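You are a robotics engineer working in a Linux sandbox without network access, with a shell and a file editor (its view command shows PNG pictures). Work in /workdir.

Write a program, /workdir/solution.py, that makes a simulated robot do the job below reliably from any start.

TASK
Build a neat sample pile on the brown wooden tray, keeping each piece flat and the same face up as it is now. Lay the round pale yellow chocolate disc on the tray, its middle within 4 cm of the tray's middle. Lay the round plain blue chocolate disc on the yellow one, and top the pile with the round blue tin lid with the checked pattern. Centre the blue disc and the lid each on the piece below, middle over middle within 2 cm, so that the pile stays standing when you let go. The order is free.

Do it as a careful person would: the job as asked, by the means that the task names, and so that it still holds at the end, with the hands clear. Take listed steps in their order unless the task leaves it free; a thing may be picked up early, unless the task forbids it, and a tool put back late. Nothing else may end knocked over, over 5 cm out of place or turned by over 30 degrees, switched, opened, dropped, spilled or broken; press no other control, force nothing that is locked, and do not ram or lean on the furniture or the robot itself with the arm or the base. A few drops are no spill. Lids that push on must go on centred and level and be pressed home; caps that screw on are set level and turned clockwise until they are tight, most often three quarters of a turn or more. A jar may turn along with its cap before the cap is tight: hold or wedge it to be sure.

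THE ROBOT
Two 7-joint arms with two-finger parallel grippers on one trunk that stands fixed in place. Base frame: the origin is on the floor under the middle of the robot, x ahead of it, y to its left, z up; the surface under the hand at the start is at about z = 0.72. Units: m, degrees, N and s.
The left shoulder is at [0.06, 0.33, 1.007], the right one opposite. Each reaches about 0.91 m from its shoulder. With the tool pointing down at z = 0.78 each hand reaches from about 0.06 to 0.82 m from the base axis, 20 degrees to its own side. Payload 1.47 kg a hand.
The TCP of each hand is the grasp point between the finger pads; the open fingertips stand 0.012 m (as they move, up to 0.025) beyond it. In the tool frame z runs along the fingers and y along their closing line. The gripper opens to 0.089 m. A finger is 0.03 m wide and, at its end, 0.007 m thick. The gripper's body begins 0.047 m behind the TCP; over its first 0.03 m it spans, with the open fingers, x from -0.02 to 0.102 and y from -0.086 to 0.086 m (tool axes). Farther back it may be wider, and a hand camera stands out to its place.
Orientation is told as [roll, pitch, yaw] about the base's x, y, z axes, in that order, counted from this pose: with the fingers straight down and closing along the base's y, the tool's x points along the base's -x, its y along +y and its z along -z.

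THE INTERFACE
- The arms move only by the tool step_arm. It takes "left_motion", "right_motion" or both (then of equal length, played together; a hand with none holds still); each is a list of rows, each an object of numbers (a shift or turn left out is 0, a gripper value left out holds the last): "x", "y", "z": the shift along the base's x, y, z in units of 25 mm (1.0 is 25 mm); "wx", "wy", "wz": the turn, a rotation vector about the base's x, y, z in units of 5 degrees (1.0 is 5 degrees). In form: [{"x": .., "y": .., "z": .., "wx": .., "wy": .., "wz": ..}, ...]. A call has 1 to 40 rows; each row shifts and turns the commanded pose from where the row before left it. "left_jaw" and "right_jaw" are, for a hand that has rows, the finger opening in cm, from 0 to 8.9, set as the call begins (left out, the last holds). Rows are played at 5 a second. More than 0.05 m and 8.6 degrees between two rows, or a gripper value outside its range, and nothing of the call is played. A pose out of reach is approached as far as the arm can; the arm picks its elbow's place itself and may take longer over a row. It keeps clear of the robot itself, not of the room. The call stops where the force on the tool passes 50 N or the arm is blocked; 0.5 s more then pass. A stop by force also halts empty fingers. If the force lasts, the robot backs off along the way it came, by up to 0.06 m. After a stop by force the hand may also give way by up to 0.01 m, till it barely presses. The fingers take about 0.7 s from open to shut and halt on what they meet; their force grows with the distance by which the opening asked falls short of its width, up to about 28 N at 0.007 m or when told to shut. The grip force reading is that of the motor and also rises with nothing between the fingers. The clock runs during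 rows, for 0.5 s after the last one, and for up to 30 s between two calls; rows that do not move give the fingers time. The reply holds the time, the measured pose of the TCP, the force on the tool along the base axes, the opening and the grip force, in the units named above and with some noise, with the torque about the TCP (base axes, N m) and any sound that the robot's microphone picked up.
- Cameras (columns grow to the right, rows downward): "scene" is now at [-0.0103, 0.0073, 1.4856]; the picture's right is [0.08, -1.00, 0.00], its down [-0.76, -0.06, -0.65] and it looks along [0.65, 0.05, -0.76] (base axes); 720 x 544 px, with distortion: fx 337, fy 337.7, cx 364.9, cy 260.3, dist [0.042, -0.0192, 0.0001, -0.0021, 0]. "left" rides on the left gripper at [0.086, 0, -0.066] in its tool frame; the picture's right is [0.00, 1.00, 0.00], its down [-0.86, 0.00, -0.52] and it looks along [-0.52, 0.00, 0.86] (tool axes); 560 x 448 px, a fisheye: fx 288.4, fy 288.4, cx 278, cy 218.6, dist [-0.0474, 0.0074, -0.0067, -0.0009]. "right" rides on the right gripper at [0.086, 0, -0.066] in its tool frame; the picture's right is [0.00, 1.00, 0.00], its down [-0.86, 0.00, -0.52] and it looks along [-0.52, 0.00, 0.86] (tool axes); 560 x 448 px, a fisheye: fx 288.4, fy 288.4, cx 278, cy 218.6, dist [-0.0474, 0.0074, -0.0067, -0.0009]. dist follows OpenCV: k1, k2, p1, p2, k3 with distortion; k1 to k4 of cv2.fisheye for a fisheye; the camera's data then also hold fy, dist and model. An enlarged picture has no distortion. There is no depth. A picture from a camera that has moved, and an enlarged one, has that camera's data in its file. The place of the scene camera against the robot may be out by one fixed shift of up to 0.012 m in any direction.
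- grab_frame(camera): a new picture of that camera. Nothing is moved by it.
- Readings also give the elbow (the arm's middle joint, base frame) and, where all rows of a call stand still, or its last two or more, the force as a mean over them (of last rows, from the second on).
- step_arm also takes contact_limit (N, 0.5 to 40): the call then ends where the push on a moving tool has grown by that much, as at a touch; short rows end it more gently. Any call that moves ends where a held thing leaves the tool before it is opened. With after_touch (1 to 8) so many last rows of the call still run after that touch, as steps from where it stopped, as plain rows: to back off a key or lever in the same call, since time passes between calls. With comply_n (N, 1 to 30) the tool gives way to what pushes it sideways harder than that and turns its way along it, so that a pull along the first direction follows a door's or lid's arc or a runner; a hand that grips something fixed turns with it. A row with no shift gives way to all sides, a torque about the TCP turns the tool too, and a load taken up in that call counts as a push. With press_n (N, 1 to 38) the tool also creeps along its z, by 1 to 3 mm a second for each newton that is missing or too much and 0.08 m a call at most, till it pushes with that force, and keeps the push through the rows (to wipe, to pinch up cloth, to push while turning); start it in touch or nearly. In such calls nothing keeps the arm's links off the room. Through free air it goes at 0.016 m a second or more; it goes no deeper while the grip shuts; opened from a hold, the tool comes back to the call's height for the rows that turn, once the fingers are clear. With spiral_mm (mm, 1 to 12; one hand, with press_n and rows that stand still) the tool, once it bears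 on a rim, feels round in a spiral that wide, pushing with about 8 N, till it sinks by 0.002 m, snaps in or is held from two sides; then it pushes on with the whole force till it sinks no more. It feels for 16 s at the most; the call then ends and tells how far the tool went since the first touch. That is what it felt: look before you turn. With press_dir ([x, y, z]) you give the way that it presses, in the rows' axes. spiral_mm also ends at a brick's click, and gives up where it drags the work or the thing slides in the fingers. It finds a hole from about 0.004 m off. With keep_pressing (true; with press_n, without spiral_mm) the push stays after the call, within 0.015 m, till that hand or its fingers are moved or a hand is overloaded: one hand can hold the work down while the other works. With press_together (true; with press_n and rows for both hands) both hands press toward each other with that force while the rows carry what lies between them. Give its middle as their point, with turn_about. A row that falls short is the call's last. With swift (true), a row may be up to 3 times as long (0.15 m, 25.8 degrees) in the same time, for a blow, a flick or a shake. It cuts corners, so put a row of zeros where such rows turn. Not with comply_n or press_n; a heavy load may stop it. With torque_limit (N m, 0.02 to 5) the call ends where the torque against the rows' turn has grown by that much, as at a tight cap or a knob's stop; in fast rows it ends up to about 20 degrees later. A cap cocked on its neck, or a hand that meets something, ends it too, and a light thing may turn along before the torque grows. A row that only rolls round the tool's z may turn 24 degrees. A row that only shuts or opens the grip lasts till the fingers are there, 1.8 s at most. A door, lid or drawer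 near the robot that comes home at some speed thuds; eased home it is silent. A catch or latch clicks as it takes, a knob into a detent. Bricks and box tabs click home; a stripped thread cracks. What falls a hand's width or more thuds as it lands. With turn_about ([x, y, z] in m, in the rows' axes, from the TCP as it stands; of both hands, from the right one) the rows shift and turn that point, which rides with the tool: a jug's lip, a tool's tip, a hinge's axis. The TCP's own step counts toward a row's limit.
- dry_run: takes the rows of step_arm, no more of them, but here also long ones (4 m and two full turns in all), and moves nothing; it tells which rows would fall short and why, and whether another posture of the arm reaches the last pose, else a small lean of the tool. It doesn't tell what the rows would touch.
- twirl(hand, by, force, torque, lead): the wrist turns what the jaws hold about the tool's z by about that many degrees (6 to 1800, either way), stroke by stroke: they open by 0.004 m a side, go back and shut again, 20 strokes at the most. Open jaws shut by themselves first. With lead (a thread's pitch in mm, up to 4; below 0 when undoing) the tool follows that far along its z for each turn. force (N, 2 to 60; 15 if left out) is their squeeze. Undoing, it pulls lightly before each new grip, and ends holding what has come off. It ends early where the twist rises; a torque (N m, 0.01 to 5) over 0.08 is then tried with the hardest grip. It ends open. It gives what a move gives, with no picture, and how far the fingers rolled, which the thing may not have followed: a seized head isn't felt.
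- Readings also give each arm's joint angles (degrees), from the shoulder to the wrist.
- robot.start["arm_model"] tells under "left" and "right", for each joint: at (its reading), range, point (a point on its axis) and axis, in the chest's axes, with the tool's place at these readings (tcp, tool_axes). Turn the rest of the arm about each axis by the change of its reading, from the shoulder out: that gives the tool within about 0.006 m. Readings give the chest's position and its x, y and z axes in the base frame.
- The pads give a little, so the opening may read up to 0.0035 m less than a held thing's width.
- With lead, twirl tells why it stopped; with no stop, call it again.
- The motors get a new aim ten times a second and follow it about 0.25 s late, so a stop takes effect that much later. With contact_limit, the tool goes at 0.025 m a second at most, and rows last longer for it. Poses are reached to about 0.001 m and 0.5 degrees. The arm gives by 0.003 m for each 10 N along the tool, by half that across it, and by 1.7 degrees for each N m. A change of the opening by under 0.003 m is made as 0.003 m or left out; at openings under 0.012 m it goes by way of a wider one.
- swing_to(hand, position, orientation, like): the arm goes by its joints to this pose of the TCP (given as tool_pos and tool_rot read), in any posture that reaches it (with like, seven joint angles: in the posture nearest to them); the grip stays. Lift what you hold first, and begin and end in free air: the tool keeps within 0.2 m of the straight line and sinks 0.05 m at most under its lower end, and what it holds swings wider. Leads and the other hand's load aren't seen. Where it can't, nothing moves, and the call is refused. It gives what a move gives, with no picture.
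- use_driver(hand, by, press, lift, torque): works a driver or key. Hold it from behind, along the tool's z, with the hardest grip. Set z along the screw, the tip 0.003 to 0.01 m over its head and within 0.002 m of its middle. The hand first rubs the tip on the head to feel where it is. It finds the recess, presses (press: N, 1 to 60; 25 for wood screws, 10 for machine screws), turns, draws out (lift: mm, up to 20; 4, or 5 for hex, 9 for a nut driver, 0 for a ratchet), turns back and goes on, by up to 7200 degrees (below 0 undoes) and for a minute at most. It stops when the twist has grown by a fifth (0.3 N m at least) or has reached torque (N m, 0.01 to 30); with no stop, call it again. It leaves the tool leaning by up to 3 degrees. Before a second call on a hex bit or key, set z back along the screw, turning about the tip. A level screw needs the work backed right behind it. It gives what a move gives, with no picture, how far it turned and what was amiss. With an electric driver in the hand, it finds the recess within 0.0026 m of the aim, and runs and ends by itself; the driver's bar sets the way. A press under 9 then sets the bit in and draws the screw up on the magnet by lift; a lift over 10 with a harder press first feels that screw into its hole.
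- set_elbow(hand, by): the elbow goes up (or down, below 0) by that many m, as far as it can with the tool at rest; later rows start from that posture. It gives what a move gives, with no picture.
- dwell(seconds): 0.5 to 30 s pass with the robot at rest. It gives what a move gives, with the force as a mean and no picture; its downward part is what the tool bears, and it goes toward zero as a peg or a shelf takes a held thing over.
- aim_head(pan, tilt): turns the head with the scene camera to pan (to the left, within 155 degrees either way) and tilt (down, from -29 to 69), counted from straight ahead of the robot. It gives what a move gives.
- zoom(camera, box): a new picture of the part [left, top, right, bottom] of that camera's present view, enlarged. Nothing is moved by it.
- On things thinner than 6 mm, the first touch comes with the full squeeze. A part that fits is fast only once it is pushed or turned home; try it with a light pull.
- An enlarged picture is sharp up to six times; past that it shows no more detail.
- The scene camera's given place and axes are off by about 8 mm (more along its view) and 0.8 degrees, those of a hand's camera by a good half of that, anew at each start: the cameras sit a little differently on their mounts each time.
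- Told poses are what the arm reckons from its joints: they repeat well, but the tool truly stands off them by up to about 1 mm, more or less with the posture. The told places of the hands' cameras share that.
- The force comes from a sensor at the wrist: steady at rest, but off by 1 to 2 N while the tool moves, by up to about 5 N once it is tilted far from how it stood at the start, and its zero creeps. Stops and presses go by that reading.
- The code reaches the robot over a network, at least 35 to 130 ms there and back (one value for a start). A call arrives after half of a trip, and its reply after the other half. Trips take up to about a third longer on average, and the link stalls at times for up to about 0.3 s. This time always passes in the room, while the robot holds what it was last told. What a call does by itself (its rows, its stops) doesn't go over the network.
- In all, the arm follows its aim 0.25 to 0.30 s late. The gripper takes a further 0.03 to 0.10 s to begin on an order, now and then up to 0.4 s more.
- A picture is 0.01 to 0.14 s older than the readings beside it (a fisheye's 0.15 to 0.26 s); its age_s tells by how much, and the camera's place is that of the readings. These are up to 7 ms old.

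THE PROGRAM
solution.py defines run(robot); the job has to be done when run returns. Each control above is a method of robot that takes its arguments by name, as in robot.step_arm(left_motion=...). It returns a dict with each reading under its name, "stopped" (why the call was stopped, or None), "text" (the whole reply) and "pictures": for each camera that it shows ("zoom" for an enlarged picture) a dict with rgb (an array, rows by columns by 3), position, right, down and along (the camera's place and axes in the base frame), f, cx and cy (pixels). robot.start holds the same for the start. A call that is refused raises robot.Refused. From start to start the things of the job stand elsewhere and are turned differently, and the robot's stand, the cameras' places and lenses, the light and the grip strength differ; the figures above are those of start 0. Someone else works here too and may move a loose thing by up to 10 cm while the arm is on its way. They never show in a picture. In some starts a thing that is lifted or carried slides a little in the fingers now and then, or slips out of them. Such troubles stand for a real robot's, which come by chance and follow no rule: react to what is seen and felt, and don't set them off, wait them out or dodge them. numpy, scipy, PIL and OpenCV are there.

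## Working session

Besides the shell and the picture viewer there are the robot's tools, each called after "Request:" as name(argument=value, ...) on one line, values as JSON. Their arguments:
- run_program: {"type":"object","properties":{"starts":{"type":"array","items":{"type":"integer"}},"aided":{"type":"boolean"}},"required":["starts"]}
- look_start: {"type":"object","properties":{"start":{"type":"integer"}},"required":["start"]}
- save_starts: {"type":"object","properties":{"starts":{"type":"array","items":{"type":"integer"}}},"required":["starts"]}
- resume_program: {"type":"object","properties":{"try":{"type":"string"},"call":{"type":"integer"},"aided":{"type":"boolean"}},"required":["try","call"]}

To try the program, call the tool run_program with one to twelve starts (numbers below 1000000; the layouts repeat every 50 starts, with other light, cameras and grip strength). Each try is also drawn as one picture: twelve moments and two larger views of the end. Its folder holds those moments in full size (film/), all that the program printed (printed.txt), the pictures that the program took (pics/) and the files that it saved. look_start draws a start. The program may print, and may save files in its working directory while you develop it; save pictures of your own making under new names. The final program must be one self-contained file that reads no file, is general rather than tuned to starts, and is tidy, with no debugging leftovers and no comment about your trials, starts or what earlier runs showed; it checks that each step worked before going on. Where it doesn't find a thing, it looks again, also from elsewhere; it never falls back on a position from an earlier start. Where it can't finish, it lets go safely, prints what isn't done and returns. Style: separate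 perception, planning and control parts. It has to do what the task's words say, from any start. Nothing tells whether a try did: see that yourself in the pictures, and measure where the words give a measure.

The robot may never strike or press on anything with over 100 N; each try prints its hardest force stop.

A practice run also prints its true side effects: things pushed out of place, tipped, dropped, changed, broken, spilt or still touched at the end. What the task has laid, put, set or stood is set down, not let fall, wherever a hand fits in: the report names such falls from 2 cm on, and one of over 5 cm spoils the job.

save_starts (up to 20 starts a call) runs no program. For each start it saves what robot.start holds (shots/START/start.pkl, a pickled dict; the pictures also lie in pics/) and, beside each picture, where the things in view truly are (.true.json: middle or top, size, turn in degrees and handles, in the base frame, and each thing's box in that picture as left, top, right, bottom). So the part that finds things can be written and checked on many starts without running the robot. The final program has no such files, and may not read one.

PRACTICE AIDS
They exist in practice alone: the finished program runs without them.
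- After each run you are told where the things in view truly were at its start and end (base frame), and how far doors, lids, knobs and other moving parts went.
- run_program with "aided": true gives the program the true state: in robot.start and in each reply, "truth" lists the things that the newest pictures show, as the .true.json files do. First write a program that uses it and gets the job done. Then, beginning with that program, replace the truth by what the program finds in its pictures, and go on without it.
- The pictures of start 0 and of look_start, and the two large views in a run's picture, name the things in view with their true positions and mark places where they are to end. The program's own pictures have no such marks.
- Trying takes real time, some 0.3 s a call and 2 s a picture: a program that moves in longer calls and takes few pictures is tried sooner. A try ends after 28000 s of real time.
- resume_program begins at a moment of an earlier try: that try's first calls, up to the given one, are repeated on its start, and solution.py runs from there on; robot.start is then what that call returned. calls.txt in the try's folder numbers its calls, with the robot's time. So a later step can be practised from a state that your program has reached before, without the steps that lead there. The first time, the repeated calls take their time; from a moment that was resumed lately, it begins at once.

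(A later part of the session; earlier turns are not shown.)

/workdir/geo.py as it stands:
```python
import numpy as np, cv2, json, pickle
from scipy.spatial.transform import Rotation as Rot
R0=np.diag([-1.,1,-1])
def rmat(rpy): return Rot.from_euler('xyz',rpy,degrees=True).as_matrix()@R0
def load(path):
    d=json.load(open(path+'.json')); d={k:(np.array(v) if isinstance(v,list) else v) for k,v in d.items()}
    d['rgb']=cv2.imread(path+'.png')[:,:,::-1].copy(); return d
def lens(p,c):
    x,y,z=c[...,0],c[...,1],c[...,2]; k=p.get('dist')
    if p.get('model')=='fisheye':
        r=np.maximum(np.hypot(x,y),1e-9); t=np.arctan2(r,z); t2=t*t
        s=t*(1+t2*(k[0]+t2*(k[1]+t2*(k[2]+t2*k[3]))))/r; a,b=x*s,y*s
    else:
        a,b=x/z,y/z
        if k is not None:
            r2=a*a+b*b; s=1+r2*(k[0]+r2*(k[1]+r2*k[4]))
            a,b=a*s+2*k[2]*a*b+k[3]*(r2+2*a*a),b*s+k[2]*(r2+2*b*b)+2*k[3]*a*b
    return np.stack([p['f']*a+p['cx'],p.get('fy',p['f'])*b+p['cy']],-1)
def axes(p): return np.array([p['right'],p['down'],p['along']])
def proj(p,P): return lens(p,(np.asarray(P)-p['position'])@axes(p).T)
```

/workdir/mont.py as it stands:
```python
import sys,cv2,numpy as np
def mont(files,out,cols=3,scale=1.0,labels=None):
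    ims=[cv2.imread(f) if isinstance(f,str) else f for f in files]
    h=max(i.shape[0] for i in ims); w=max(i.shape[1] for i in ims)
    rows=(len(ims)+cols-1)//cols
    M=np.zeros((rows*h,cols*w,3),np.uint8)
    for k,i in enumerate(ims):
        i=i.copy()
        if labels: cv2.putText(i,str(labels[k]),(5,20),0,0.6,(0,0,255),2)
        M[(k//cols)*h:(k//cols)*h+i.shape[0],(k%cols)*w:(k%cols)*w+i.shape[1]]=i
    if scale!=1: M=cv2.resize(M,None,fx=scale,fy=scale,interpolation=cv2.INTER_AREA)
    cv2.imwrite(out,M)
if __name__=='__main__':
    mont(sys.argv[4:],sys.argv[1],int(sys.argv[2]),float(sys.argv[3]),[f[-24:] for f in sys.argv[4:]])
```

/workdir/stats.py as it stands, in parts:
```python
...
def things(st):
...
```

```bash
cd /workdir; mkdir -p src; cat > src/a_head.py <<'E'
"""Pile the yellow disc, the blue disc and the checked tin lid on the wooden tray.

The head camera finds the things roughly; a hand camera, calibrated on the
hand's own fingers, finds them exactly.  Each piece is pinched by its rim,
carried level, and lowered until it touches.  For a tray far away the hand leans
outward, by the same angle when it takes a piece as when it sets it down.  A piece
that no single hand can both take and deliver is passed on by way of the table.
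"""
from dataclasses import dataclass

import cv2
import numpy as np
from scipy.ndimage import distance_transform_edt, map_coordinates
from scipy.optimize import least_squares
from scipy.spatial.transform import Rotation

# =============================================================================
# The things and the robot (metres and degrees)
# =============================================================================


@dataclass(frozen=True)
class Piece:
    name: str
    width: float         # between the fingers
    seen_radius: float   # of the outline in a picture
    seen_depth: float    # of the side wall that shows in the piece's own colour


YELLOW = Piece("yellow disc", 0.073, 0.0365, 0.008)
BLUE = Piece("blue disc", 0.073, 0.0365, 0.008)
LID = Piece("tin lid", 0.087, 0.0422, 0.0)
PILE = (YELLOW, BLUE, LID)
THICKNESS = 0.010

TABLE_Z = 0.72
TRAY_HALF = np.array([0.135, 0.085])
TRAY_FLOOR = TABLE_Z + 0.009
TRAY_RIM = TABLE_Z + 0.017
LEVELS = (0, 1, 2, 3)    # on the table, on the tray, second and third in the pile
WORK_CENTRE, WORK_HALF = np.array([0.65, 0.0]), np.array([0.42, 0.80])

SHOULDERS = {"left": np.array([0.06, 0.33, 1.007]), "right": np.array([0.06, -0.33, 1.007])}
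OUTWARD = {"left": 1.0, "right": -1.0}
OPEN = 0.089
FINGER_HALF = 0.015
CAMERA_IN_TOOL = np.array([0.086, 0.0, -0.066])
CAMERA_LEAN = 31.0
UP = np.array([0.0, 0.0, 1.0])


class Setback(Exception):
    """A step did not work out; the job is looked at anew."""


@dataclass
class Place:
    xy: np.ndarray
    level: int = 0

    @property
    def z(self):
        """Height of the underside of a piece that lies here."""
        return TABLE_Z if self.level == 0 else TRAY_FLOOR + (self.level - 1) * THICKNESS


@dataclass
class Tray:
    xy: np.ndarray
    yaw: float
    doubt: float = 0.0   # how far from xy the middle may lie, by the picture


@dataclass
class Pose:
    position: np.ndarray
    axes: np.ndarray     # the tool's x, y and z as columns

    def point(self, in_tool):
        return self.position + np.asarray(in_tool) @ self.axes.T

    def in_tool(self, point):
        return (np.asarray(point) - self.position) @ self.axes

    def shifted(self, by):
        return Pose(self.position + by, self.axes)


def norm(v):
    return float(np.linalg.norm(v))


def direction(heading):
    """Level unit vector at a heading."""
    return np.array([np.cos(np.radians(heading)), np.sin(np.radians(heading)), 0.0])


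def grid(centre, half, step):
    """Points (rows along x, columns along y) that cover a rectangle."""
    counts = np.round(np.broadcast_to(half, 2) / step).astype(int)
    xs, ys = (c + step * np.arange(-n, n + 1) for c, n in zip(centre, counts))
    return np.stack(np.meshgrid(xs, ys, indexing="ij"), -1)


def at_height(xy, z):
    xy = np.asarray(xy, float)
    return np.concatenate([xy, np.broadcast_to(z, xy.shape[:-1])[..., None]], -1)


def tray_overhang(tray, xy):
    """Distance of points outside the tray's outline (below 0 inside)."""
    along, across = direction(tray.yaw)[:2], direction(tray.yaw + 90)[:2]
    corner = 0.02
    q = np.abs(np.stack([(xy - tray.xy) @ along, (xy - tray.xy) @ across], -1)) - TRAY_HALF + corner
    return np.linalg.norm(np.maximum(q, 0), axis=-1) + np.minimum(q.max(-1), 0) - corner


def fingertip(opening):
    """How far the fingertips stand beyond the TCP; they advance as the jaws shut."""
    return float(np.interp(opening, [0.060, 0.073, 0.080, 0.089], [0.0212, 0.0181, 0.0156, 0.0123]))


E
cat > src/b_perc.py <<'E'
# =============================================================================
# Perception
# =============================================================================


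class View:
    """A picture with its camera, and what of it is not hidden by the hand."""

    def __init__(self, picture, mount_error=np.zeros(6)):
        self.picture = picture
        self.rgb = cv2.GaussianBlur(np.asarray(picture["rgb"], np.float32), (0, 0), 0.7)
        self.set_mount_error(mount_error)
        self.hsv = cv2.cvtColor(self.rgb / 255, cv2.COLOR_RGB2HSV)
        self.clear = np.ones(self.rgb.shape[:2], np.uint8)
        if picture.get("model") == "fisheye":
            rows, columns = np.indices(self.clear.shape)
            self.clear[np.hypot(columns - picture["cx"], rows - picture["cy"]) > 0.97 * picture["f"]] = 0
        self.table_hsv = self._table_colour()

    def set_mount_error(self, error):
        """Move the camera by a shift and a turn, both in its own axes."""
        told = np.array([self.picture[k] for k in ("right", "down", "along")], float).T
        self.position = np.asarray(self.picture["position"], float) + told @ error[:3]
        self.axes = told @ Rotation.from_rotvec(error[3:]).as_matrix()

    def project(self, points):
        p = self.picture
        x, y, z = np.moveaxis((points - self.position) @ self.axes, -1, 0)
        k = p.get("dist", np.zeros(5))
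        if p.get("model") == "fisheye":
            r = np.maximum(np.hypot(x, y), 1e-9)
            t = np.minimum(np.arctan2(r, z), 1.35)
            scale = t * np.polyval([k[3], k[2], k[1], k[0], 1], t * t) / r
            a, b = x * scale, y * scale
        else:
            a, b = (np.clip(v / np.maximum(z, 1e-6), -1.5, 1.5) for v in (x, y))
            r2 = a * a + b * b
            scale = np.polyval([k[4], k[1], k[0], 1], r2)
            a, b = (a * scale + 2 * k[2] * a * b + k[3] * (r2 + 2 * a * a),
                    b * scale + 2 * k[3] * a * b + k[2] * (r2 + 2 * b * b))
        return np.stack([p["f"] * a + p["cx"], p.get("fy", p["f"]) * b + p["cy"]], -1)

    def read(self, image, points):
        """An image's values where the points show, and which points do show."""
        pixels = self.project(points)
        return read_pixels(image, pixels), read_pixels(self.clear, pixels, order=0) > 0

    def pixel_size(self, point):
        return norm(point - self.position) / self.picture["f"]

    def hide(self, points):
        hull = cv2.convexHull(np.round(self.project(points)).astype(np.int32).reshape(-1, 2))
        cv2.fillConvexPoly(self.clear, hull, 0)
        cv2.polylines(self.clear, [hull], True, 0, 5)

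    def hide_hand(self, pose, opening):
        def box(*spans):
            axes = [np.linspace(a, b, 4) for a, b in spans]
            return pose.point(np.stack(np.meshgrid(*axes), -1).reshape(-1, 3))

        tip = fingertip(opening)
        for side in (1, -1):
            inner = side * opening / 2
            self.hide(box((-0.016, 0.016), (inner, inner + side * 0.009), (tip - 0.045, tip)))
            self.hide(box((-0.016, 0.018), (inner, inner + side * 0.042), (-0.07, tip - 0.030)))
        for y in np.arange(-0.06, 0.06, 0.02):
            self.hide(box((0.0, 0.036), (y, y + 0.02), (-0.07, -0.047)))

    def _table_colour(self):
        hue, saturation, value = np.moveaxis(self.hsv, -1, 0)
        wood = (hue > 32) & (hue < 50) & (saturation > 0.45) & (value > 0.3)
        if wood.sum() < 500:
            return np.array([39.0, 0.65, 0.8])
        return np.median(self.hsv[wood & (value > 0.75 * np.percentile(value[wood], 85))], axis=0)

    def relative_colour(self):
        """Hue, saturation and brightness against the table's, which cancels the light."""
        hue, saturation, value = np.moveaxis(self.hsv, -1, 0)
        return hue - self.table_hsv[0], saturation / self.table_hsv[1], value / self.table_hsv[2]


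def read_pixels(image, pixels, order=1):
    return map_coordinates(image, [pixels[..., 1], pixels[..., 0]], order=order, mode="constant")


def table_mask(view):
    hue, saturation, value = view.relative_colour()
    return (np.abs(hue) < 7) & (saturation > 0.72) & (value > 0.66)


def glare_mask(view):
    hue, saturation, value = view.relative_colour()
    return (hue > -30) & (hue < 25) & (saturation <= 0.8) & (value > 0.92)


def tray_mask(view):
    hue, saturation, value = view.relative_colour()
    return (hue > -28) & (hue < -2.5) & (saturation > 0.2) & (value > 0.22) & (value < 0.78)


def piece_mask(view, piece):
    red, green, blue = np.moveaxis(view.rgb, -1, 0)
    hue, saturation, value = view.relative_colour()
    if piece is YELLOW:
        return (hue > 3) & (hue < 70) & (saturation < 0.7) & (value > 0.6) & (green - blue > 16)
    return (blue - red > 3) & (green > red) & (value > 0.3)


def outline_image(view, piece):
    """An image that steps up from a piece to what lies around it."""
    red, _, blue = np.moveaxis(view.rgb, -1, 0)
    if piece is YELLOW:
        return -0.6 * np.log(blue + 40)
    return (red - blue) / (red + blue + 30)


def edge_offsets(steps, offsets):
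    """For each row of steps across an edge: where the edge lies, and its strength."""
    peak = steps.max(1, keepdims=True)
    near = np.abs(np.arange(len(offsets)) - steps.argmax(1)[:, None]) <= 8
    weights = np.maximum(steps - 0.6 * peak, 0) * near + 1e-9
    return weights @ offsets / weights.sum(1), peak[:, 0]


# ---- The hand camera's mount, from the outline of the open fingers ----------


def finger_outline():
    """Points on the fingers' outline in the tool frame, with a step along it and one out of it."""
    points, along, outward = [], [], []
    for s in (1, -1):
        for start, end, out, count in (
                ((0.011, s * 0.04477, 0.0124), (-0.011, s * 0.04477, 0.0124), (0, -s, 1), 10),
                ((-0.0156, s * 0.04477, 0.008), (-0.0156, s * 0.04492, -0.026), (-1, -s, 0), 12),
                ((0.015, s * 0.05175, 0.009), (0.015, s * 0.05175, -0.003), (0, s, 0), 8),
                ((0.0142, s * 0.048, 0.0123), (0.0142, s * 0.050, 0.0123), (0, 0, 1), 3)):
            points += list(np.linspace(start, end, count))
            along += [np.subtract(end, start) * 0.05] * count
            outward += [np.multiply(out, 0.001)] * count
    return np.array(points), np.array(along), np.array(outward)


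def find_mount_error(picture, pose):
    """The camera's error (shift, turn) that puts the open fingers where they show, or None."""
    view = View(picture)
    points, along, outward = finger_outline()
    brightness = view.rgb.max(2)

    def pixels(error, step=0.0):
        view.set_mount_error(error)
        return view.project(pose.point(points + step))

    def normals(error):
        tangent = pixels(error, along) - pixels(error)
        normal = tangent[:, ::-1] * [1, -1] / np.linalg.norm(tangent, axis=1, keepdims=True)
        return normal * np.sign(np.sum((pixels(error, outward) - pixels(error)) * normal, 1, keepdims=True))

    def step_out(at, normal, gap):
        dark_inside = read_pixels(brightness, at - 2.5 * normal) < 75
        return dark_inside * (read_pixels(brightness, at + gap * normal) - read_pixels(brightness, at - gap * normal))

    def misfit(error):
        return np.sum((pixels(error) - seen) * normal, 1)[found]

    error = np.zeros(6)
    seen, normal, found = pixels(error), normals(error), np.ones(len(points), bool)
    shifts = grid((0, 0), 36, 1.0).reshape(-1, 1, 2)
    for finger in (points[:, 1] > 0, points[:, 1] < 0):
        score = np.clip(step_out(seen[finger] + shifts, normal[finger], 2.0), -20, 50).sum(1)
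        seen[finger] += shifts[score.argmax()]
    for span in (0, 4.0, 2.5, 2.0):
        if span:
            offsets, normal, at = np.arange(-span, span + 0.1, 0.25), normals(error), pixels(error)
            offset, strength = edge_offsets(
                step_out(at[:, None] + offsets[:, None] * normal[:, None], normal[:, None], 1.25), offsets)
            seen, found = at + offset[:, None] * normal, strength > 25
        error = least_squares(lambda e: np.r_[misfit(e) / 0.4, e[:3] / 0.004, e[3:] / 0.005],
                              error, loss="soft_l1", x_scale=0.003).x
    return error if np.sum(np.abs(misfit(error)) < 0.9) >= 0.85 * len(points) else None


# ---- Round pieces -----------------------------------------------------------

RAYS = np.array([direction(a) for a in range(0, 360, 4)])


def rim_points(view, piece, xy, top):
    """Where a piece's outline runs: along its top, or its foot where the side faces the camera."""
    points = at_height(xy, top - 0.001)[..., None, :] + piece.seen_radius * RAYS
    facing = np.sum((view.position - points) * RAYS, -1) > 0
    return points - piece.seen_depth * facing[..., None] * UP


def rim_steps(view, piece, image, points, rays, gap):
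    """The step of the outline image across the rim at these points, and where it shows."""
    inside, inside_shows = view.read(image, points - gap * rays)
    outside, outside_shows = view.read(image, points + gap * rays)
    step, shows = outside - inside, inside_shows & outside_shows
    if piece is YELLOW:
        step = np.maximum(step, -step * 1.5)   # glare on the table is paler still
    return step * shows, shows


def fit_rim(view, piece, image, xy, top, top_doubt):
    """Fit middle and height to the rim.  Also gives the shares of it that show and that fit."""
    pixel = view.pixel_size(at_height(xy, top))
    tolerance = max(0.0011, 0.6 * pixel)
    state = np.r_[xy, top]
    for span in (3.0, 2.0, 1.5):
        offsets = np.arange(-span * tolerance, span * tolerance, 0.25 * pixel)
        rim = rim_points(view, piece, state[:2], state[2])
        steps, shows = rim_steps(view, piece, image, rim[:, None] + offsets[:, None] * RAYS[:, None],
                                 RAYS[:, None], 1.5 * pixel)
        offset, strength = edge_offsets(steps, offsets)
        shows = shows.all(1)
        found = shows & (strength > 0.06)
        sight, seen_top = (rim + offset[:, None] * RAYS - view.position)[found], state[2]

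        def misfit(s):
            edge = view.position + sight * (1 + (s[2] - seen_top) / sight[:, 2:])
            return np.linalg.norm(edge[:, :2] - s[:2], axis=1) - piece.seen_radius

        if found.sum() < 12:
            return state, 0.0, 0.0
        state = least_squares(lambda s: np.r_[misfit(s) / (0.5 * tolerance), (s[2] - top) / top_doubt],
                              state, loss="cauchy", x_scale=0.001).x
    return state, shows.mean(), np.sum(np.abs(misfit(state)) < tolerance) / shows.sum()


def face_matches(view, piece, colour, xy, top):
    """Whether the face inside a fitted rim has the piece's look."""
    spots = grid(xy, piece.seen_radius, 0.002).reshape(-1, 2)
    spots = at_height(spots[np.linalg.norm(spots - xy, axis=1) < 0.88 * piece.seen_radius], top)
    coloured, shows = view.read(colour, spots)
    if shows.mean() < 0.3:
        return False
    share = coloured[shows].mean()
    if piece is YELLOW:
        return share > 0.7
    value = view.read(view.hsv[..., 2], spots)[0][shows]
    unwrapped = np.mean((coloured[shows] < 0.5) & (value < 0.6 * np.percentile(value, 75)))
    return share > 0.75 and unwrapped < 0.08 if piece is LID else share > 0.3


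def find_rim(view, piece, centre, half, tops, top_doubt, least_shown=0.5):
    """Middle and top height (x, y, z) of a piece in a rectangle, at one of these heights, or None."""
    colour, image = piece_mask(view, piece).astype(np.float32), outline_image(view, piece)
    step = 0.003
    spots = grid(centre, np.add(half, piece.seen_radius), step)
    coloured, shows = view.read(colour, at_height(spots, np.mean(tops)))
    size = 2 * int(piece.seen_radius / step) + 1
    disc = cv2.getStructuringElement(cv2.MORPH_ELLIPSE, (size, size)).astype(np.float32)
    share = cv2.filter2D((coloured * shows).astype(np.float32), -1, disc / disc.sum(), borderType=cv2.BORDER_CONSTANT)
    around = cv2.blur((coloured * shows).astype(np.float32), (2 * size, 2 * size))
    promise = np.where(share > 0.2, share - around, 0)

    best, best_fit = None, 0.6
    for _ in range(6):
        if promise.max() <= 0.08:
            break
        seed = spots.reshape(-1, 2)[promise.argmax()]
        promise[np.linalg.norm(spots - seed, axis=-1) < 0.025] = 0
        gap = max(0.0025, 1.2 * view.pixel_size(at_height(seed, tops[0])))
        middles = grid(seed, 0.021, 0.003).reshape(-1, 2)
        scores = np.array([np.clip(rim_steps(view, piece, image, rim_points(view, piece, middles, top), RAYS, gap)[0],
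                                   0, 0.3).mean(1) for top in tops])
        top, middle = np.unravel_index(scores.argmax(), scores.shape)
        state, shown, fit = fit_rim(view, piece, image, middles[middle], tops[top], top_doubt)
        if (shown >= least_shown and fit > best_fit and np.all(np.abs(state[:2] - centre) <= np.add(half, 0.005))
                and face_matches(view, piece, colour, state[:2], state[2])):
            best, best_fit = state, fit
    return best


def find_piece(view, piece, centre, half, levels=LEVELS, least_shown=0.5):
    """The place of a piece that lies within a rectangle, or None."""
    tops = [Place(centre, level).z + THICKNESS for level in levels]
    rim = find_rim(view, piece, centre, half, tops, 0.004 if len(levels) > 1 else 0.001, least_shown)
    if rim is None:
        return None
    if piece is BLUE and find_rim(view, LID, rim[:2], 0.008, tops, 0.004, least_shown) is not None:
        return None
    return Place(rim[:2], levels[int(np.argmin(np.abs(np.array(tops) - rim[2])))])


# ---- The tray and the free table --------------------------------------------


def find_tray(view, centre, half, known=None):
    """The tray that best explains the brown in a rectangle, or None.

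    Where the picture leaves a choice, the tray stays nearest to the known one.
    """
    evidence = tray_mask(view).astype(np.float32) - table_mask(view)
    evidence -= 0.3 * (evidence == 0) * glare_mask(view) * ~piece_mask(view, YELLOW)

    def best_match(centre, half, step, yaws):
        spots = grid(centre, np.add(half, 0.18), step)
        brown, shows = view.read(evidence, at_height(spots, TRAY_RIM - 0.003))
        brown = (brown * shows).astype(np.float32)
        scores = []
        for yaw in yaws:
            overhang = tray_overhang(Tray(np.zeros(2), yaw), grid((0, 0), 0.18, step))
            shape = np.clip(0.5 - overhang / step, 0, 1)
            shape = 1.5 * shape - 0.5 * (overhang < 0.02)
            scores.append(cv2.matchTemplate(brown, shape.astype(np.float32), cv2.TM_CCORR) * step ** 2)
        scores, margin = np.array(scores), round(0.18 / step)
        middles = spots[margin:-margin, margin:-margin]
        close = (scores > scores.max() - 0.0004).any(0)
        if known is not None:
            scores -= 0.003 * np.linalg.norm(middles - known.xy, axis=-1)
        turn, row, column = np.unravel_index(scores.argmax(), scores.shape)
        xy = middles[row, column]
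        tray = Tray(xy, yaws[turn], np.linalg.norm(middles[close] - xy, axis=-1).max())
        inside = tray_overhang(tray, spots) < 0
        border = ~inside & (tray_overhang(tray, spots) < 0.03)
        return tray, brown[inside], brown[border]

    rough = best_match(centre, half, 0.006, np.arange(0, 180, 6.0))[0]
    tray, inside, border = best_match(rough.xy, 0.012, 0.002, rough.yaw + np.arange(-5, 6.0))
    tray.doubt = max(tray.doubt, rough.doubt - 0.006)
    brown, bare = np.mean(inside > 0.5), np.mean(inside < -0.5)
    enough = 0.55 if known is None else 0.08
    return tray if brown > enough and bare < 0.15 * brown and np.mean(border > 0.5) < 0.25 else None


class Floorplan:
    """Which spots of the table top are bare in a view."""

    STEP = 0.004

    def __init__(self, view, centre, half):
        self.spots = grid(centre, half, self.STEP)
        bare, self.shows = view.read((table_mask(view) | glare_mask(view)).astype(np.float32),
                                     at_height(self.spots, TABLE_Z))
        taken = ((bare < 0.5) & self.shows).astype(np.uint8)
        self.taken = cv2.morphologyEx(taken, cv2.MORPH_OPEN, np.ones((3, 3), np.uint8)) > 0

    def forget(self, where):
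        """Drop loose things, whose places are kept apart, from the plan."""
        self.taken &= ~where(self.spots)

    def clearance(self, xy):
        """Distance from points to the nearest spot that is taken."""
        if not self.taken.any():
            return np.ones(np.shape(xy)[:-1])
        cells = (np.asarray(xy) - self.spots[0, 0]) / self.STEP
        return map_coordinates(distance_transform_edt(~self.taken) * self.STEP,
                               [cells[..., 0], cells[..., 1]], order=1, mode="nearest")


E
cat > t_perc.py <<'E'
import sys,time,pickle,json,numpy as np,cv2
exec(open('src/a_head.py').read()+open('src/b_perc.py').read())
from stats import things
from geo import rmat
np.set_printoptions(suppress=True,linewidth=170,precision=1)
for st in range(30):
    d=pickle.load(open(f'shots/{st}/start.pkl','rb')); T=things(st); line=f'{st:2d}'
    t0=time.time()
    for cam in('scene','left','right'):
        p=d['pictures'][cam]
        if cam=='scene': v=View(p)
        else:
            pose=Pose(np.array(d[cam+'_tool_pos']),rmat(d[cam+'_tool_rot'])); e=find_mount_error(p,pose)
            if e is None: line+=' | nocal'; continue
            v=View(p,e); v.hide_hand(pose,0.089)
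            if st<3: 
                im=p['rgb'][:,:,::-1].copy(); im[v.clear==0]=im[v.clear==0]//2+np.array([0,100,0],np.uint8); cv2.imwrite(f'tmp/mask{st}{cam}.png',im)
        line+=' |'
        for pc,k in((YELLOW,'yellow'),(BLUE,'blue'),(LID,'lid')):
            r=find_piece(v,pc,WORK_CENTRE,WORK_HALF,(0,))
            line+=' %s%4s'%(k[0],'-' if r is None else int(norm(r.xy-T[k])*1000))
        r=find_tray(v,WORK_CENTRE,WORK_HALF)
        line+=' T %10s'%('-' if r is None else '%d/%d/%d'%(norm(r.xy-T['tray'])*1000,(r.yaw-T['tray_yaw'])%180-90,r.doubt*1000))
    print(line,'%.1fs'%(time.time()-t0))
E
python3 t_perc.py; python3 mont.py tmp/a.png 3 0.9 tmp/mask?left.png
```

```text
 0 | y  33 b 292 l  22 T     31/1/4 | y  15 b 296 l   4 T          - | y   1 b   - l   1 T      5/0/4 2.0s
 1 | y  52 b 318 l  13 T     17/0/2 | y   - b   - l   5 T      6/2/4 | y  13 b   - l   5 T     19/1/6 1.7s
 2 | y  27 b 408 l   8 T    13/-1/4 | y  25 b  27 l   1 T          - | y   2 b   - l   5 T    13/-1/2 1.8s
 3 | y  25 b 729 l 737 T     38/0/8 | y  26 b   - l   1 T      4/0/4 | y   6 b   - l   3 T          - 1.9s
 4 | y  22 b 204 l  10 T     5/-1/2 | y  13 b   4 l   2 T          - | nocal 1.3s
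 5 | y  30 b 245 l  13 T      9/0/2 | y  25 b   - l   3 T     4/-3/4 | y   6 b 255 l   5 T          - 1.9s
 6 | y  29 b 283 l   3 T     14/0/4 | y   - b   7 l   3 T          - | y   1 b   - l   5 T      7/0/2 1.8s
 7 | y  26 b 958 l  16 T    19/-1/6 | y   - b   8 l   3 T   11/-1/10 | y   4 b   - l   4 T      9/0/2 1.6s
 8 | y  34 b 348 l  12 T      8/1/4 | y   - b   - l   3 T          - | y   0 b 322 l   3 T      4/1/6 1.7s
 9 | y  16 b 402 l  18 T     15/0/4 | y   3 b 359 l   1 T     5/-1/4 | y   1 b   - l   - T      3/0/2 1.8s
10 | y   - b  26 l   3 T      8/0/2 | y   - b   - l   5 T      6/2/4 | y   1 b   - l   5 T          - 1.8s
11 | y   0 b 366 l   5 T    13/-1/2 | y  35 b   - l   5 T          - | y   3 b   - l   2 T     5/0/10 1.8s
12 | y  30 b 177 l   4 T     37/1/6 | y  48 b   - l   3 T          - | y   - b   - l   - T      3/0/2 1.5s
13 | y  41 b 123 l  13 T     20/1/2 | y  33 b   7 l 113 T    14/0/10 | nocal 1.4s
14 | y  29 b 196 l   1 T      0/0/2 | y  35 b   1 l   2 T  304/-10/8 | nocal 1.2s
15 | y  27 b 311 l   8 T     16/0/2 | y   - b   - l   1 T      3/0/8 | y   6 b 299 l   3 T      2/0/4 1.7s
16 | y  23 b 202 l  19 T     29/0/4 | y  28 b   4 l   4 T          - | y   2 b 223 l   3 T   493/-8/8 1.8s
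17 | y  44 b 344 l  22 T     38/1/4 | y  33 b   - l   3 T          - | nocal 1.2s
18 | y  25 b 399 l  11 T     13/0/2 | y  25 b   - l   2 T          - | y   1 b  38 l   6 T          - 1.8s
19 | y   4 b 241 l   6 T     13/1/2 | y  20 b   8 l   5 T    13/-1/6 | y   1 b  24 l   4 T      4/2/4 1.8s
20 | y  43 b 390 l   5 T     16/0/2 | y   1 b 347 l   2 T          - | y  23 b   - l   4 T          - 1.8s
21 | y  65 b 277 l  23 T     27/0/2 | y  37 b  10 l   3 T          - | nocal 1.2s
22 | y  43 b 267 l  12 T     10/0/2 | y   - b   - l   1 T          - | y   0 b   - l   4 T          - 1.7s
23 | y  53 b 306 l  10 T      4/0/4 | y  36 b   - l   9 T          - | nocal 1.3s
24 | y  10 b 218 l   7 T    23/-1/2 | y   2 b   - l   2 T      6/0/8 | y   4 b 229 l   4 T      5/0/4 1.8s
25 | y  27 b 370 l   1 T     11/0/2 | y  17 b   - l   2 T          - | nocal 1.2s
26 | y  22 b 278 l  11 T     16/1/4 | y   - b   - l   1 T     4/0/10 | nocal 1.2s
27 | y  11 b 333 l   2 T     16/0/2 | y  28 b  14 l   2 T     6/-2/4 | y   5 b   - l   2 T      5/1/2 1.9s
28 | y  13 b 389 l  14 T      7/0/4 | y   - b   5 l 371 T      8/0/6 | y   - b  27 l   - T     4/-1/2 1.9s
29 | y  17 b 267 l   5 T     13/0/2 | y   - b   - l 239 T          - | y   2 b  20 l   3 T          - 1.8s
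```

View /workdir/tmp/a.png

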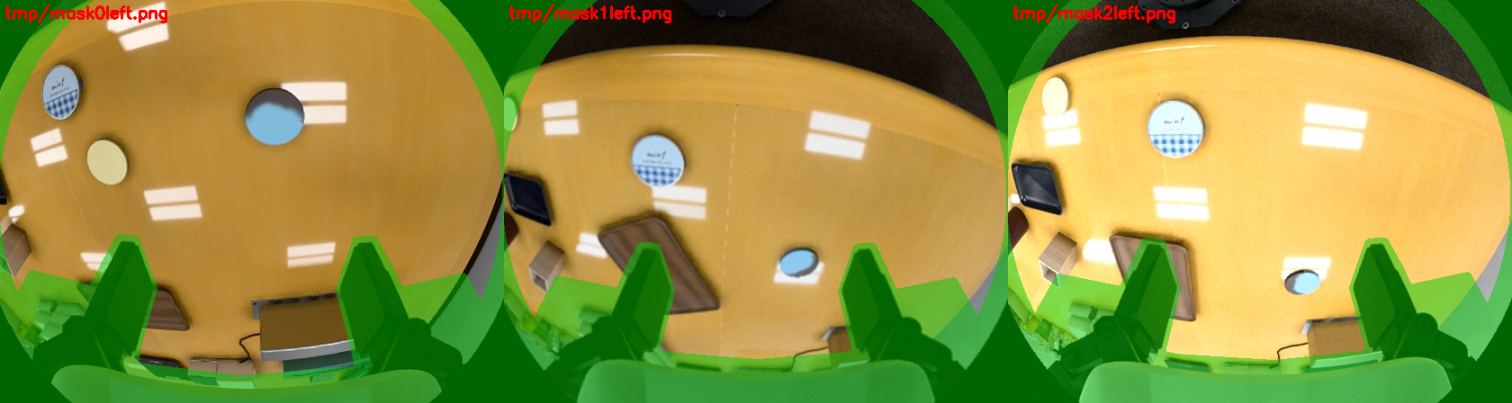

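```bash
cd /workdir; cat > t_dbg.py <<'E'
import sys,time,pickle,json,numpy as np,cv2
exec(open('src/a_head.py').read()+open('src/b_perc.py').read())
from stats import things
from geo import rmat
from mont import mont
np.set_printoptions(suppress=True,linewidth=170,precision=4)
ims=[]
_f=fit_rim
def fit_rim(view,piece,image,xy,top,td):
    r=_f(view,piece,image,xy,top,td); print('  ',piece.name,xy,'->',r); 
    for q in view.project(rim_points(view,piece,r[0][:2],r[0][2])): cv2.circle(IM,(int(q[0]*6+2.5),int(q[1]*6+2.5)),1,(0,0,255),-1)
    return r
for st,cam in((1,'scene'),(0,'left'),(3,'left')):
    d=pickle.load(open(f'shots/{st}/start.pkl','rb')); T=things(st); p=d['pictures'][cam]; v=View(p)
    for pc,k in((YELLOW,'yellow'),(BLUE,'blue')):
        print(st,cam,k,T[k]); IM=cv2.resize(p['rgb'][:,:,::-1],None,fx=6,fy=6,interpolation=cv2.INTER_CUBIC)
        print(find_rim(v,pc,np.array(T[k]),0.06,[0.73],0.001))
        q=(v.project(at_height(T[k],0.73))*6).astype(int); ims.append(np.pad(IM,((250,250),(250,250),(0,0)))[q[1]:q[1]+500,q[0]:q[0]+500])
mont(ims,'tmp/a.png',3,0.7)
E
python3 t_dbg.py
```

```text
1 scene yellow (0.411, -0.392)
   yellow disc [ 0.432 -0.383] -> (array([ 0.4617, -0.4069,  0.6801]), np.float64(1.0), np.float64(1.0))
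   yellow disc [ 0.429 -0.377] -> (array([ 0.4594, -0.4047,  0.6838]), np.float64(1.0), np.float64(1.0))
   yellow disc [ 0.432 -0.383] -> (array([ 0.4617, -0.4069,  0.6801]), np.float64(1.0), np.float64(1.0))
   yellow disc [ 0.432 -0.383] -> (array([ 0.4617, -0.4069,  0.6801]), np.float64(1.0), np.float64(1.0))
   yellow disc [ 0.432 -0.383] -> (array([ 0.4617, -0.4069,  0.6801]), np.float64(1.0), np.float64(1.0))
   yellow disc [ 0.423 -0.38 ] -> (array([ 0.4504, -0.3978,  0.6968]), np.float64(1.0), np.float64(1.0))
[ 0.4617 -0.4069  0.6801]
1 scene blue (0.746, 0.178)
   blue disc [0.788 0.151] -> (array([0.7921, 0.1526, 0.73  ]), np.float64(1.0), np.float64(0.36666666666666664))
   blue disc [0.854 0.127] -> (array([0.8543, 0.1207, 0.73  ]), np.float64(1.0), np.float64(0.3111111111111111))
   blue disc [0.809 0.154] -> (array([0.8035, 0.1526, 0.73  ]), np.float64(1.0), np.float64(0.3))
None
0 left yellow (0.497, -0.09)
   yellow disc [ 0.491 -0.096] -> (array([ 0.4978, -0.1041,  0.7166]), np.float64(1.0), np.float64(1.0))
   yellow disc [ 0.491 -0.09 ] -> (array([ 0.4964, -0.1016,  0.7195]), np.float64(1.0), np.float64(0.9777777777777777))
   yellow disc [ 0.491 -0.096] -> (array([ 0.4978, -0.1041,  0.7166]), np.float64(1.0), np.float64(1.0))
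   yellow disc [ 0.488 -0.093] -> (array([ 0.4972, -0.1033,  0.7176]), np.float64(1.0), np.float64(0.9666666666666667))
   yellow disc [ 0.491 -0.096] -> (array([ 0.4978, -0.1041,  0.7166]), np.float64(1.0), np.float64(1.0))
   yellow disc [ 0.497 -0.096] -> (array([ 0.4974, -0.1031,  0.7184]), np.float64(1.0), np.float64(0.9666666666666667))
[ 0.4978 -0.1041  0.7166]
0 left blue (0.442, 0.15)
   blue disc [0.439 0.15 ] -> (array([0.4384, 0.1496, 0.7248]), np.float64(1.0), np.float64(0.8666666666666667))
   blue disc [0.439 0.15 ] -> (array([0.4384, 0.1496, 0.7248]), np.float64(1.0), np.float64(0.8666666666666667))
   blue disc [0.439 0.15 ] -> (array([0.4384, 0.1496, 0.7248]), np.float64(1.0), np.float64(0.8666666666666667))
   blue disc [0.439 0.147] -> (array([0.4384, 0.1496, 0.7249]), np.float64(1.0), np.float64(0.8666666666666667))
   blue disc [0.436 0.153] -> (array([0.4384, 0.1497, 0.7248]), np.float64(1.0), np.float64(0.8666666666666667))
   blue disc [0.433 0.15 ] -> (array([0.4384, 0.1497, 0.7248]), np.float64(1.0), np.float64(0.8666666666666667))
[0.4384 0.1496 0.7248]
3 left yellow (0.561, -0.028)
   yellow disc [ 0.561 -0.028] -> (array([ 0.5727, -0.0455,  0.7123]), np.float64(1.0), np.float64(0.9444444444444444))
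   yellow disc [ 0.561 -0.028] -> (array([ 0.5727, -0.0455,  0.7123]), np.float64(1.0), np.float64(0.9444444444444444))
   yellow disc [ 0.561 -0.028] -> (array([ 0.5727, -0.0455,  0.7123]), np.float64(1.0), np.float64(0.9444444444444444))
   yellow disc [ 0.561 -0.028] -> (array([ 0.5727, -0.0455,  0.7123]), np.float64(1.0), np.float64(0.9444444444444444))
   yellow disc [ 0.558 -0.019] -> (array([ 0.5574, -0.0214,  0.7325]), np.float64(1.0), np.float64(0.7777777777777778))
   yellow disc [ 0.552 -0.022] -> (array([ 0.542 , -0.0006,  0.7518]), np.float64(1.0), np.float64(0.8111111111111111))
[ 0.5727 -0.0455  0.7123]
3 left blue (0.572, 0.166)
   blue disc [0.569 0.172] -> (array([0.5745, 0.1683, 0.7215]), np.float64(1.0), np.float64(0.9222222222222223))
   blue disc [0.569 0.172] -> (array([0.5745, 0.1683, 0.7215]), np.float64(1.0), np.float64(0.9222222222222223))
   blue disc [0.569 0.172] -> (array([0.5745, 0.1683, 0.7215]), np.float64(1.0), np.float64(0.9222222222222223))
   blue disc [0.569 0.175] -> (array([0.5746, 0.1684, 0.7213]), np.float64(1.0), np.float64(0.9222222222222223))
   blue disc [0.569 0.169] -> (array([0.5743, 0.1684, 0.7218]), np.float64(1.0), np.float64(0.9222222222222223))
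   blue disc [0.56  0.166] -> (array([0.5742, 0.1586, 0.7113]), np.float64(1.0), np.float64(0.6))
[0.5745 0.1683 0.7215]
```

View /workdir/tmp/a.png

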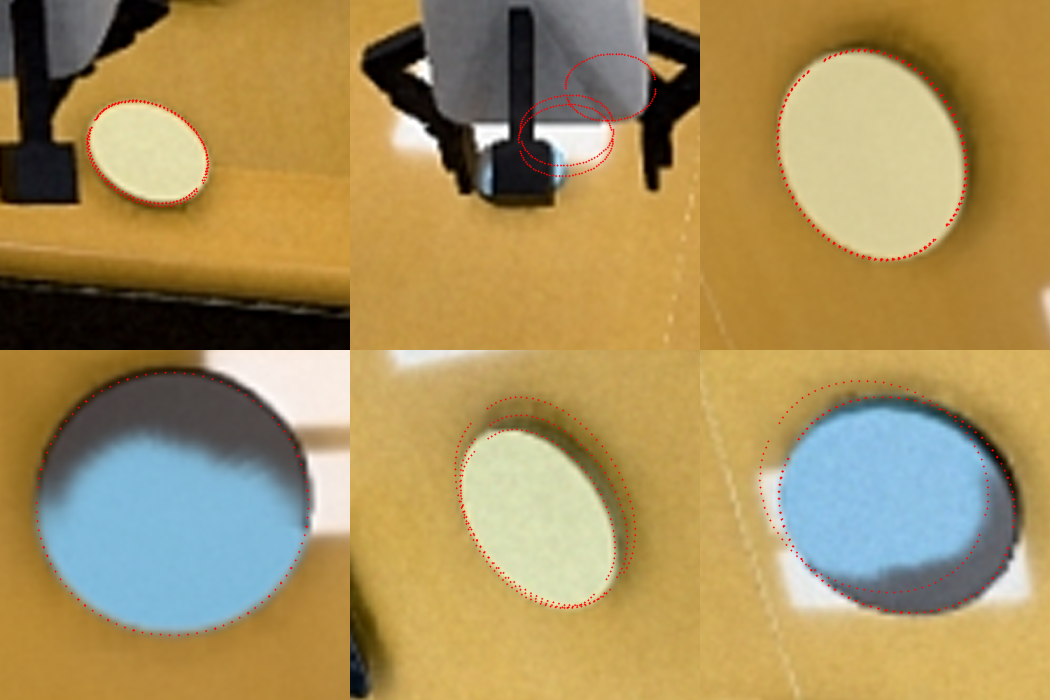

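```bash
cd /workdir; python3 - <<'E'
import re
a=open('src/a_head.py').read()
a=a.replace('Piece("yellow disc", 0.073, 0.0365, 0.008)','Piece("yellow disc", 0.073, 0.0358, 0.0)')
open('src/a_head.py','w').write(a)
b=open('src/b_perc.py').read()
b=b.replace('''# ---- The hand camera's mount''','''def robust_fit(misfit, prior, start):
    """Least squares in which far-off measurements lose their say and the prior keeps it."""
    def residuals(state):
        errors = misfit(state)
        return np.r_[errors / np.sqrt(1 + errors ** 2 / 4), prior(state)]

    return least_squares(residuals, start, x_scale=0.001).x


# ---- The hand camera's mount''')
b=b.replace('''        error = least_squares(lambda e: np.r_[misfit(e) / 0.4, e[:3] / 0.004, e[3:] / 0.005],
                              error, loss="soft_l1", x_scale=0.003).x
''','''        error = robust_fit(lambda e: misfit(e) / (0.5 if span else 30), lambda e: e / 0.004 * (1 if span else 0.02), error)
''')
b=b.replace('''        state = least_squares(lambda s: np.r_[misfit(s) / (0.5 * tolerance), (s[2] - top) / top_doubt],
                              state, loss="cauchy", x_scale=0.001).x
''','''        state = robust_fit(lambda s: misfit(s) / (0.6 * tolerance), lambda s: 3 * (s[2] - top) / top_doubt, state)
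''')
i=b.index('def face_matches'); j=b.index('def find_rim')
b=b[:i]+'''def face_matches(view, piece, colour, xy, top):
    """Whether the face inside a fitted rim has the piece's look."""
    spots = grid(xy, piece.seen_radius, 0.0015)
    face = np.linalg.norm(spots - xy, axis=-1) < 0.88 * piece.seen_radius
    coloured, shows = view.read(colour, at_height(spots, top))
    coloured, shows = (coloured > 0.5) & face & shows, face & shows
    if shows.sum() < 0.3 * face.sum():
        return False
    share = coloured.sum() / shows.sum()
    if piece is YELLOW:
        return share > 0.7
    red = view.read(view.rgb[..., 0], at_height(spots, top))[0]
    window = np.ones((7, 7), np.uint8)
    swing = np.maximum(cv2.morphologyEx(red, cv2.MORPH_BLACKHAT, window), cv2.morphologyEx(red, cv2.MORPH_TOPHAT, window))
    inner = cv2.erode(coloured.astype(np.uint8), np.ones((5, 5), np.uint8)) > 0
    checked = np.sum(inner & (swing > 0.15 * red)) / max(inner.sum(), 1)
    STAT.append((piece.name, xy, share, checked))
    if piece is BLUE:
        return share > 0.3 and checked < 0.08
    return share > 0.8 and (checked > 0.08 or view.pixel_size(at_height(xy, top)) > 0.002)


'''+b[j:]
b=b.replace('''                and face_matches(view, piece, colour, state[:2], state[2])):
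''','''                and face_matches(view, piece, colour, state[:2], state[2])
                and (piece is not BLUE or find_rim(view, LID, state[:2], 0.01, tops, top_doubt) is None)):
''')
b=b.replace('''    if piece is BLUE and find_rim(view, LID, rim[:2], 0.008, tops, 0.004, least_shown) is not None:
        return None
''','')
open('src/b_perc.py','w').write(b)
t=open('t_perc.py').read()
t=t.replace("for st in range(30):","STAT=[];ALL=[]\nfor st in range(30):").replace("            line+=' %s%4s'","            ALL+=[(cam,n,[kk for kk in ('blue','lid') if norm(xy-T[kk])<0.04],s,c) for n,xy,s,c in STAT]; STAT.clear()\n            line+=' %s%4s'")
t+='''
np.set_printoptions(precision=2)
for cams in (('scene',),('left','right')):
  for n in('blue disc','tin lid'):
    for tr in(['blue'],['lid'],[]):
        A=np.array([(s,c) for cam,nn,t,s,c in ALL if cam in cams and nn==n and t==tr])
        if len(A): print(cams,'looking for',n,'truly',tr,len(A),'share',np.percentile(A[:,0],[0,5,50,95,100]),'checked',np.percentile(A[:,1],[0,5,50,95,100]))
'''
open('t_perc.py','w').write(t)
E
python3 t_perc.py
```

```text
 0 | y  19 b  22 l  16 T     31/1/4 | y   1 b   0 l   0 T          - | y   0 b   1 l   0 T      5/0/4 2.7s
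 1 | y  22 b   - l  16 T     17/0/2 | y   - b   - l   2 T      5/1/4 | y   0 b   - l   5 T     19/1/6 1.8s
 2 | y  12 b   - l  14 T    13/-1/4 | y   3 b   5 l   1 T          - | y   0 b   - l   2 T      7/0/2 2.2s
 3 | y  25 b   - l  23 T     38/0/8 | y   3 b   2 l   2 T      8/0/4 | y   1 b   0 l   0 T          - 2.7s
 4 | y   2 b  11 l   3 T     5/-1/2 | y   5 b   2 l   3 T          - | nocal 1.8s
 5 | y   9 b   7 l   6 T      9/0/2 | y   0 b   2 l   0 T     2/-3/4 | y   1 b   - l   1 T          - 2.3s
 6 | y  11 b  13 l  11 T     14/0/4 | y   - b   0 l   1 T          - | y   1 b   4 l   2 T      7/0/2 2.3s
 7 | y  17 b   - l  13 T    19/-1/6 | y   - b   1 l   0 T   11/-1/10 | y   2 b   - l   2 T      9/0/2 2.5s
 8 | y   7 b   - l   6 T      8/1/4 | y   - b   4 l   0 T          - | y   2 b   - l   3 T      3/1/4 2.2s
 9 | y  15 b   - l  10 T     15/0/4 | y   2 b   4 l   1 T     5/-1/4 | y   0 b   - l   - T      3/0/2 2.1s
10 | y   - b   - l   6 T      8/0/2 | y   - b   1 l   1 T      6/2/4 | y   2 b   3 l   3 T          - 2.4s
11 | y   9 b  17 l   5 T    13/-1/2 | y   2 b   0 l   2 T          - | y   0 b   7 l   1 T      7/0/8 2.6s
12 | y  19 b  24 l  17 T     37/1/6 | y   2 b   4 l   2 T          - | y   - b   - l   - T      4/0/2 2.0s
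13 | y  22 b  17 l  18 T     20/1/2 | y   1 b   3 l   2 T    14/0/10 | nocal 1.7s
14 | y   2 b   3 l   1 T      0/0/2 | y   0 b   0 l   1 T  306/-10/8 | nocal 1.6s
15 | y  12 b  14 l  12 T     16/0/2 | y   - b   0 l   0 T      3/0/8 | y   9 b   - l   3 T      2/0/4 2.3s
16 | y  18 b  27 l  21 T     29/0/4 | y   4 b   1 l   3 T          - | y   1 b   - l   2 T   493/-7/8 2.6s
17 | y  29 b  30 l  24 T     38/1/4 | y   5 b   1 l   3 T          - | nocal 1.4s
18 | y   4 b   6 l   8 T     13/0/2 | y   3 b   3 l   1 T          - | y   1 b   9 l   1 T          - 2.5s
19 | y   4 b   7 l   6 T     13/1/2 | y   1 b   0 l   2 T    11/-1/6 | y   1 b   8 l   0 T      4/2/2 2.3s
20 | y  15 b   - l  12 T     16/0/2 | y   1 b   3 l   1 T          - | y   1 b   - l   1 T          - 2.6s
21 | y  25 b  31 l  23 T     27/0/2 | y   1 b   2 l   1 T          - | nocal 1.6s
22 | y  11 b  15 l   9 T     10/0/2 | y   - b   1 l   1 T          - | y   1 b   9 l   2 T          - 2.4s
23 | y   9 b   - l  10 T      4/0/4 | y   3 b   5 l   4 T          - | nocal 1.4s
24 | y  18 b 953 l   7 T    23/-1/2 | y   2 b   1 l   1 T      8/0/5 | y   1 b   3 l   2 T      7/1/2 2.3s
25 | y  10 b  15 l   9 T     11/0/2 | y   1 b  13 l   2 T          - | nocal 1.5s
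26 | y  13 b  22 l  14 T     16/1/4 | y   - b   3 l   0 T      6/0/8 | nocal 1.5s
27 | y  12 b  21 l   9 T     16/0/2 | y   4 b   1 l   2 T     5/-1/4 | y   0 b   1 l   3 T      4/1/2 2.5s
28 | y  11 b   6 l  10 T      7/0/4 | y   - b   0 l   - T      4/0/8 | y   - b   8 l   - T     3/-1/2 2.6s
29 | y  12 b  18 l  10 T     13/0/2 | y   - b   2 l   - T          - | y   1 b   3 l   1 T          - 2.6s
('scene',) looking for blue disc truly ['blue'] 26 share [0.75 0.78 0.91 0.97 0.99] checked [0.   0.   0.   0.01 0.03]
('scene',) looking for blue disc truly ['lid'] 40 share [0.92 0.95 1.   1.   1.  ] checked [0.21 0.23 0.3  0.37 0.42]
('scene',) looking for blue disc truly [] 3 share [0.87 0.88 0.97 0.99 1.  ] checked [0. 0. 0. 0. 0.]
('scene',) looking for tin lid truly ['blue'] 67 share [0.68 0.68 0.74 0.83 0.89] checked [0.   0.   0.   0.02 0.04]
('scene',) looking for tin lid truly ['lid'] 30 share [0.91 0.96 1.   1.   1.  ] checked [0.16 0.22 0.28 0.33 0.37]
('scene',) looking for tin lid truly [] 8 share [0.75 0.76 0.76 1.   1.  ] checked [0. 0. 0. 0. 0.]
('left', 'right') looking for blue disc truly ['blue'] 47 share [0.74 0.79 0.87 1.   1.  ] checked [0.   0.   0.   0.01 0.02]
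('left', 'right') looking for blue disc truly ['lid'] 51 share [0.98 0.99 1.   1.   1.  ] checked [0.09 0.18 0.35 0.53 0.65]
('left', 'right') looking for blue disc truly [] 1 share [0.03 0.03 0.03 0.03 0.03] checked [0. 0. 0. 0. 0.]
('left', 'right') looking for tin lid truly ['blue'] 41 share [0.65 0.65 0.74 0.87 0.87] checked [0.   0.   0.   0.05 0.05]
('left', 'right') looking for tin lid truly ['lid'] 50 share [0.99 0.99 1.   1.   1.  ] checked [0.23 0.3  0.41 0.51 0.55]
```

```bash
cd /workdir; python3 - <<'E'
t=open('t_dbg.py').read()
t=t.replace("ims=[]","ims=[];STAT=[]").replace("((1,'scene'),(0,'left'),(3,'left'))","[(s,'scene') for s in (3,7,8,9,10,20,24)]").replace("((YELLOW,'yellow'),(BLUE,'blue'))","((BLUE,'blue'),)")
t=t.replace("print('  ',piece.name,xy,'->',r); ","piece is BLUE and print('  ',r[0],'%.2f %.2f'%r[1:]); ")
t=t.replace("np.array(T[k]),0.06,","*((np.array(T[k]),0.06) if st!=24 else (WORK_CENTRE,WORK_HALF)),").replace("3,0.7)","4,0.6)")
open('t_dbg.py','w').write(t)
E
python3 t_dbg.py | uniq
```

```text
3 scene blue (0.572, 0.166)
   [0.5969 0.1749 0.7299] 1.00 1.00
   [0.5967 0.1747 0.7299] 1.00 1.00
   [0.5969 0.1751 0.7299] 1.00 1.00
   [0.5969 0.1749 0.7299] 1.00 1.00
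   [0.597  0.175  0.7299] 1.00 1.00
   [0.5969 0.1749 0.7299] 1.00 1.00
None
7 scene blue (0.633, 0.462)
   [0.6495 0.452  0.7298] 1.00 1.00
   [0.6486 0.4513 0.7298] 1.00 1.00
   [0.6495 0.452  0.7298] 1.00 1.00
   [0.6493 0.4509 0.7298] 1.00 1.00
   [0.6496 0.452  0.7298] 1.00 1.00
None
8 scene blue (0.753, 0.306)
   [0.7487 0.3165 0.7298] 1.00 0.90
   [0.7497 0.3157 0.7298] 1.00 0.88
   [0.7487 0.3165 0.7298] 1.00 0.90
   [0.7479 0.3163 0.7298] 1.00 0.94
   [0.7486 0.3164 0.7298] 1.00 0.90
None
9 scene blue (0.611, 0.321)
   [0.6138 0.3147 0.7298] 1.00 1.00
   [0.614  0.3144 0.7298] 1.00 1.00
   [0.6145 0.3152 0.7298] 1.00 1.00
[0.6145 0.3152 0.7298]
10 scene blue (0.571, 0.066)
   [0.5658 0.07   0.7298] 1.00 1.00
   [0.5657 0.07   0.7298] 1.00 1.00
   [0.5658 0.07   0.7298] 1.00 1.00
   [0.5657 0.0699 0.7298] 1.00 1.00
   [0.5663 0.0697 0.7298] 1.00 1.00
   [0.566  0.0701 0.7298] 1.00 1.00
None
20 scene blue (0.672, 0.495)
   [0.6866 0.5055 0.7298] 1.00 1.00
   [0.6853 0.5046 0.7298] 1.00 1.00
   [0.6855 0.5052 0.7298] 1.00 1.00
   [0.6842 0.505  0.7298] 1.00 1.00
None
24 scene blue (0.511, 0.256)
   [0.4768 0.0565 0.7303] 1.00 1.00
   [ 0.5741 -0.2475  0.73  ] 1.00 0.43
   [ 0.9382 -0.5964  0.7302] 1.00 1.00
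   [0.5106 0.2591 0.7297] 1.00 0.89
   [ 0.7051 -0.7168  0.73  ] 1.00 0.39
[ 0.9382 -0.5964  0.7302]
```

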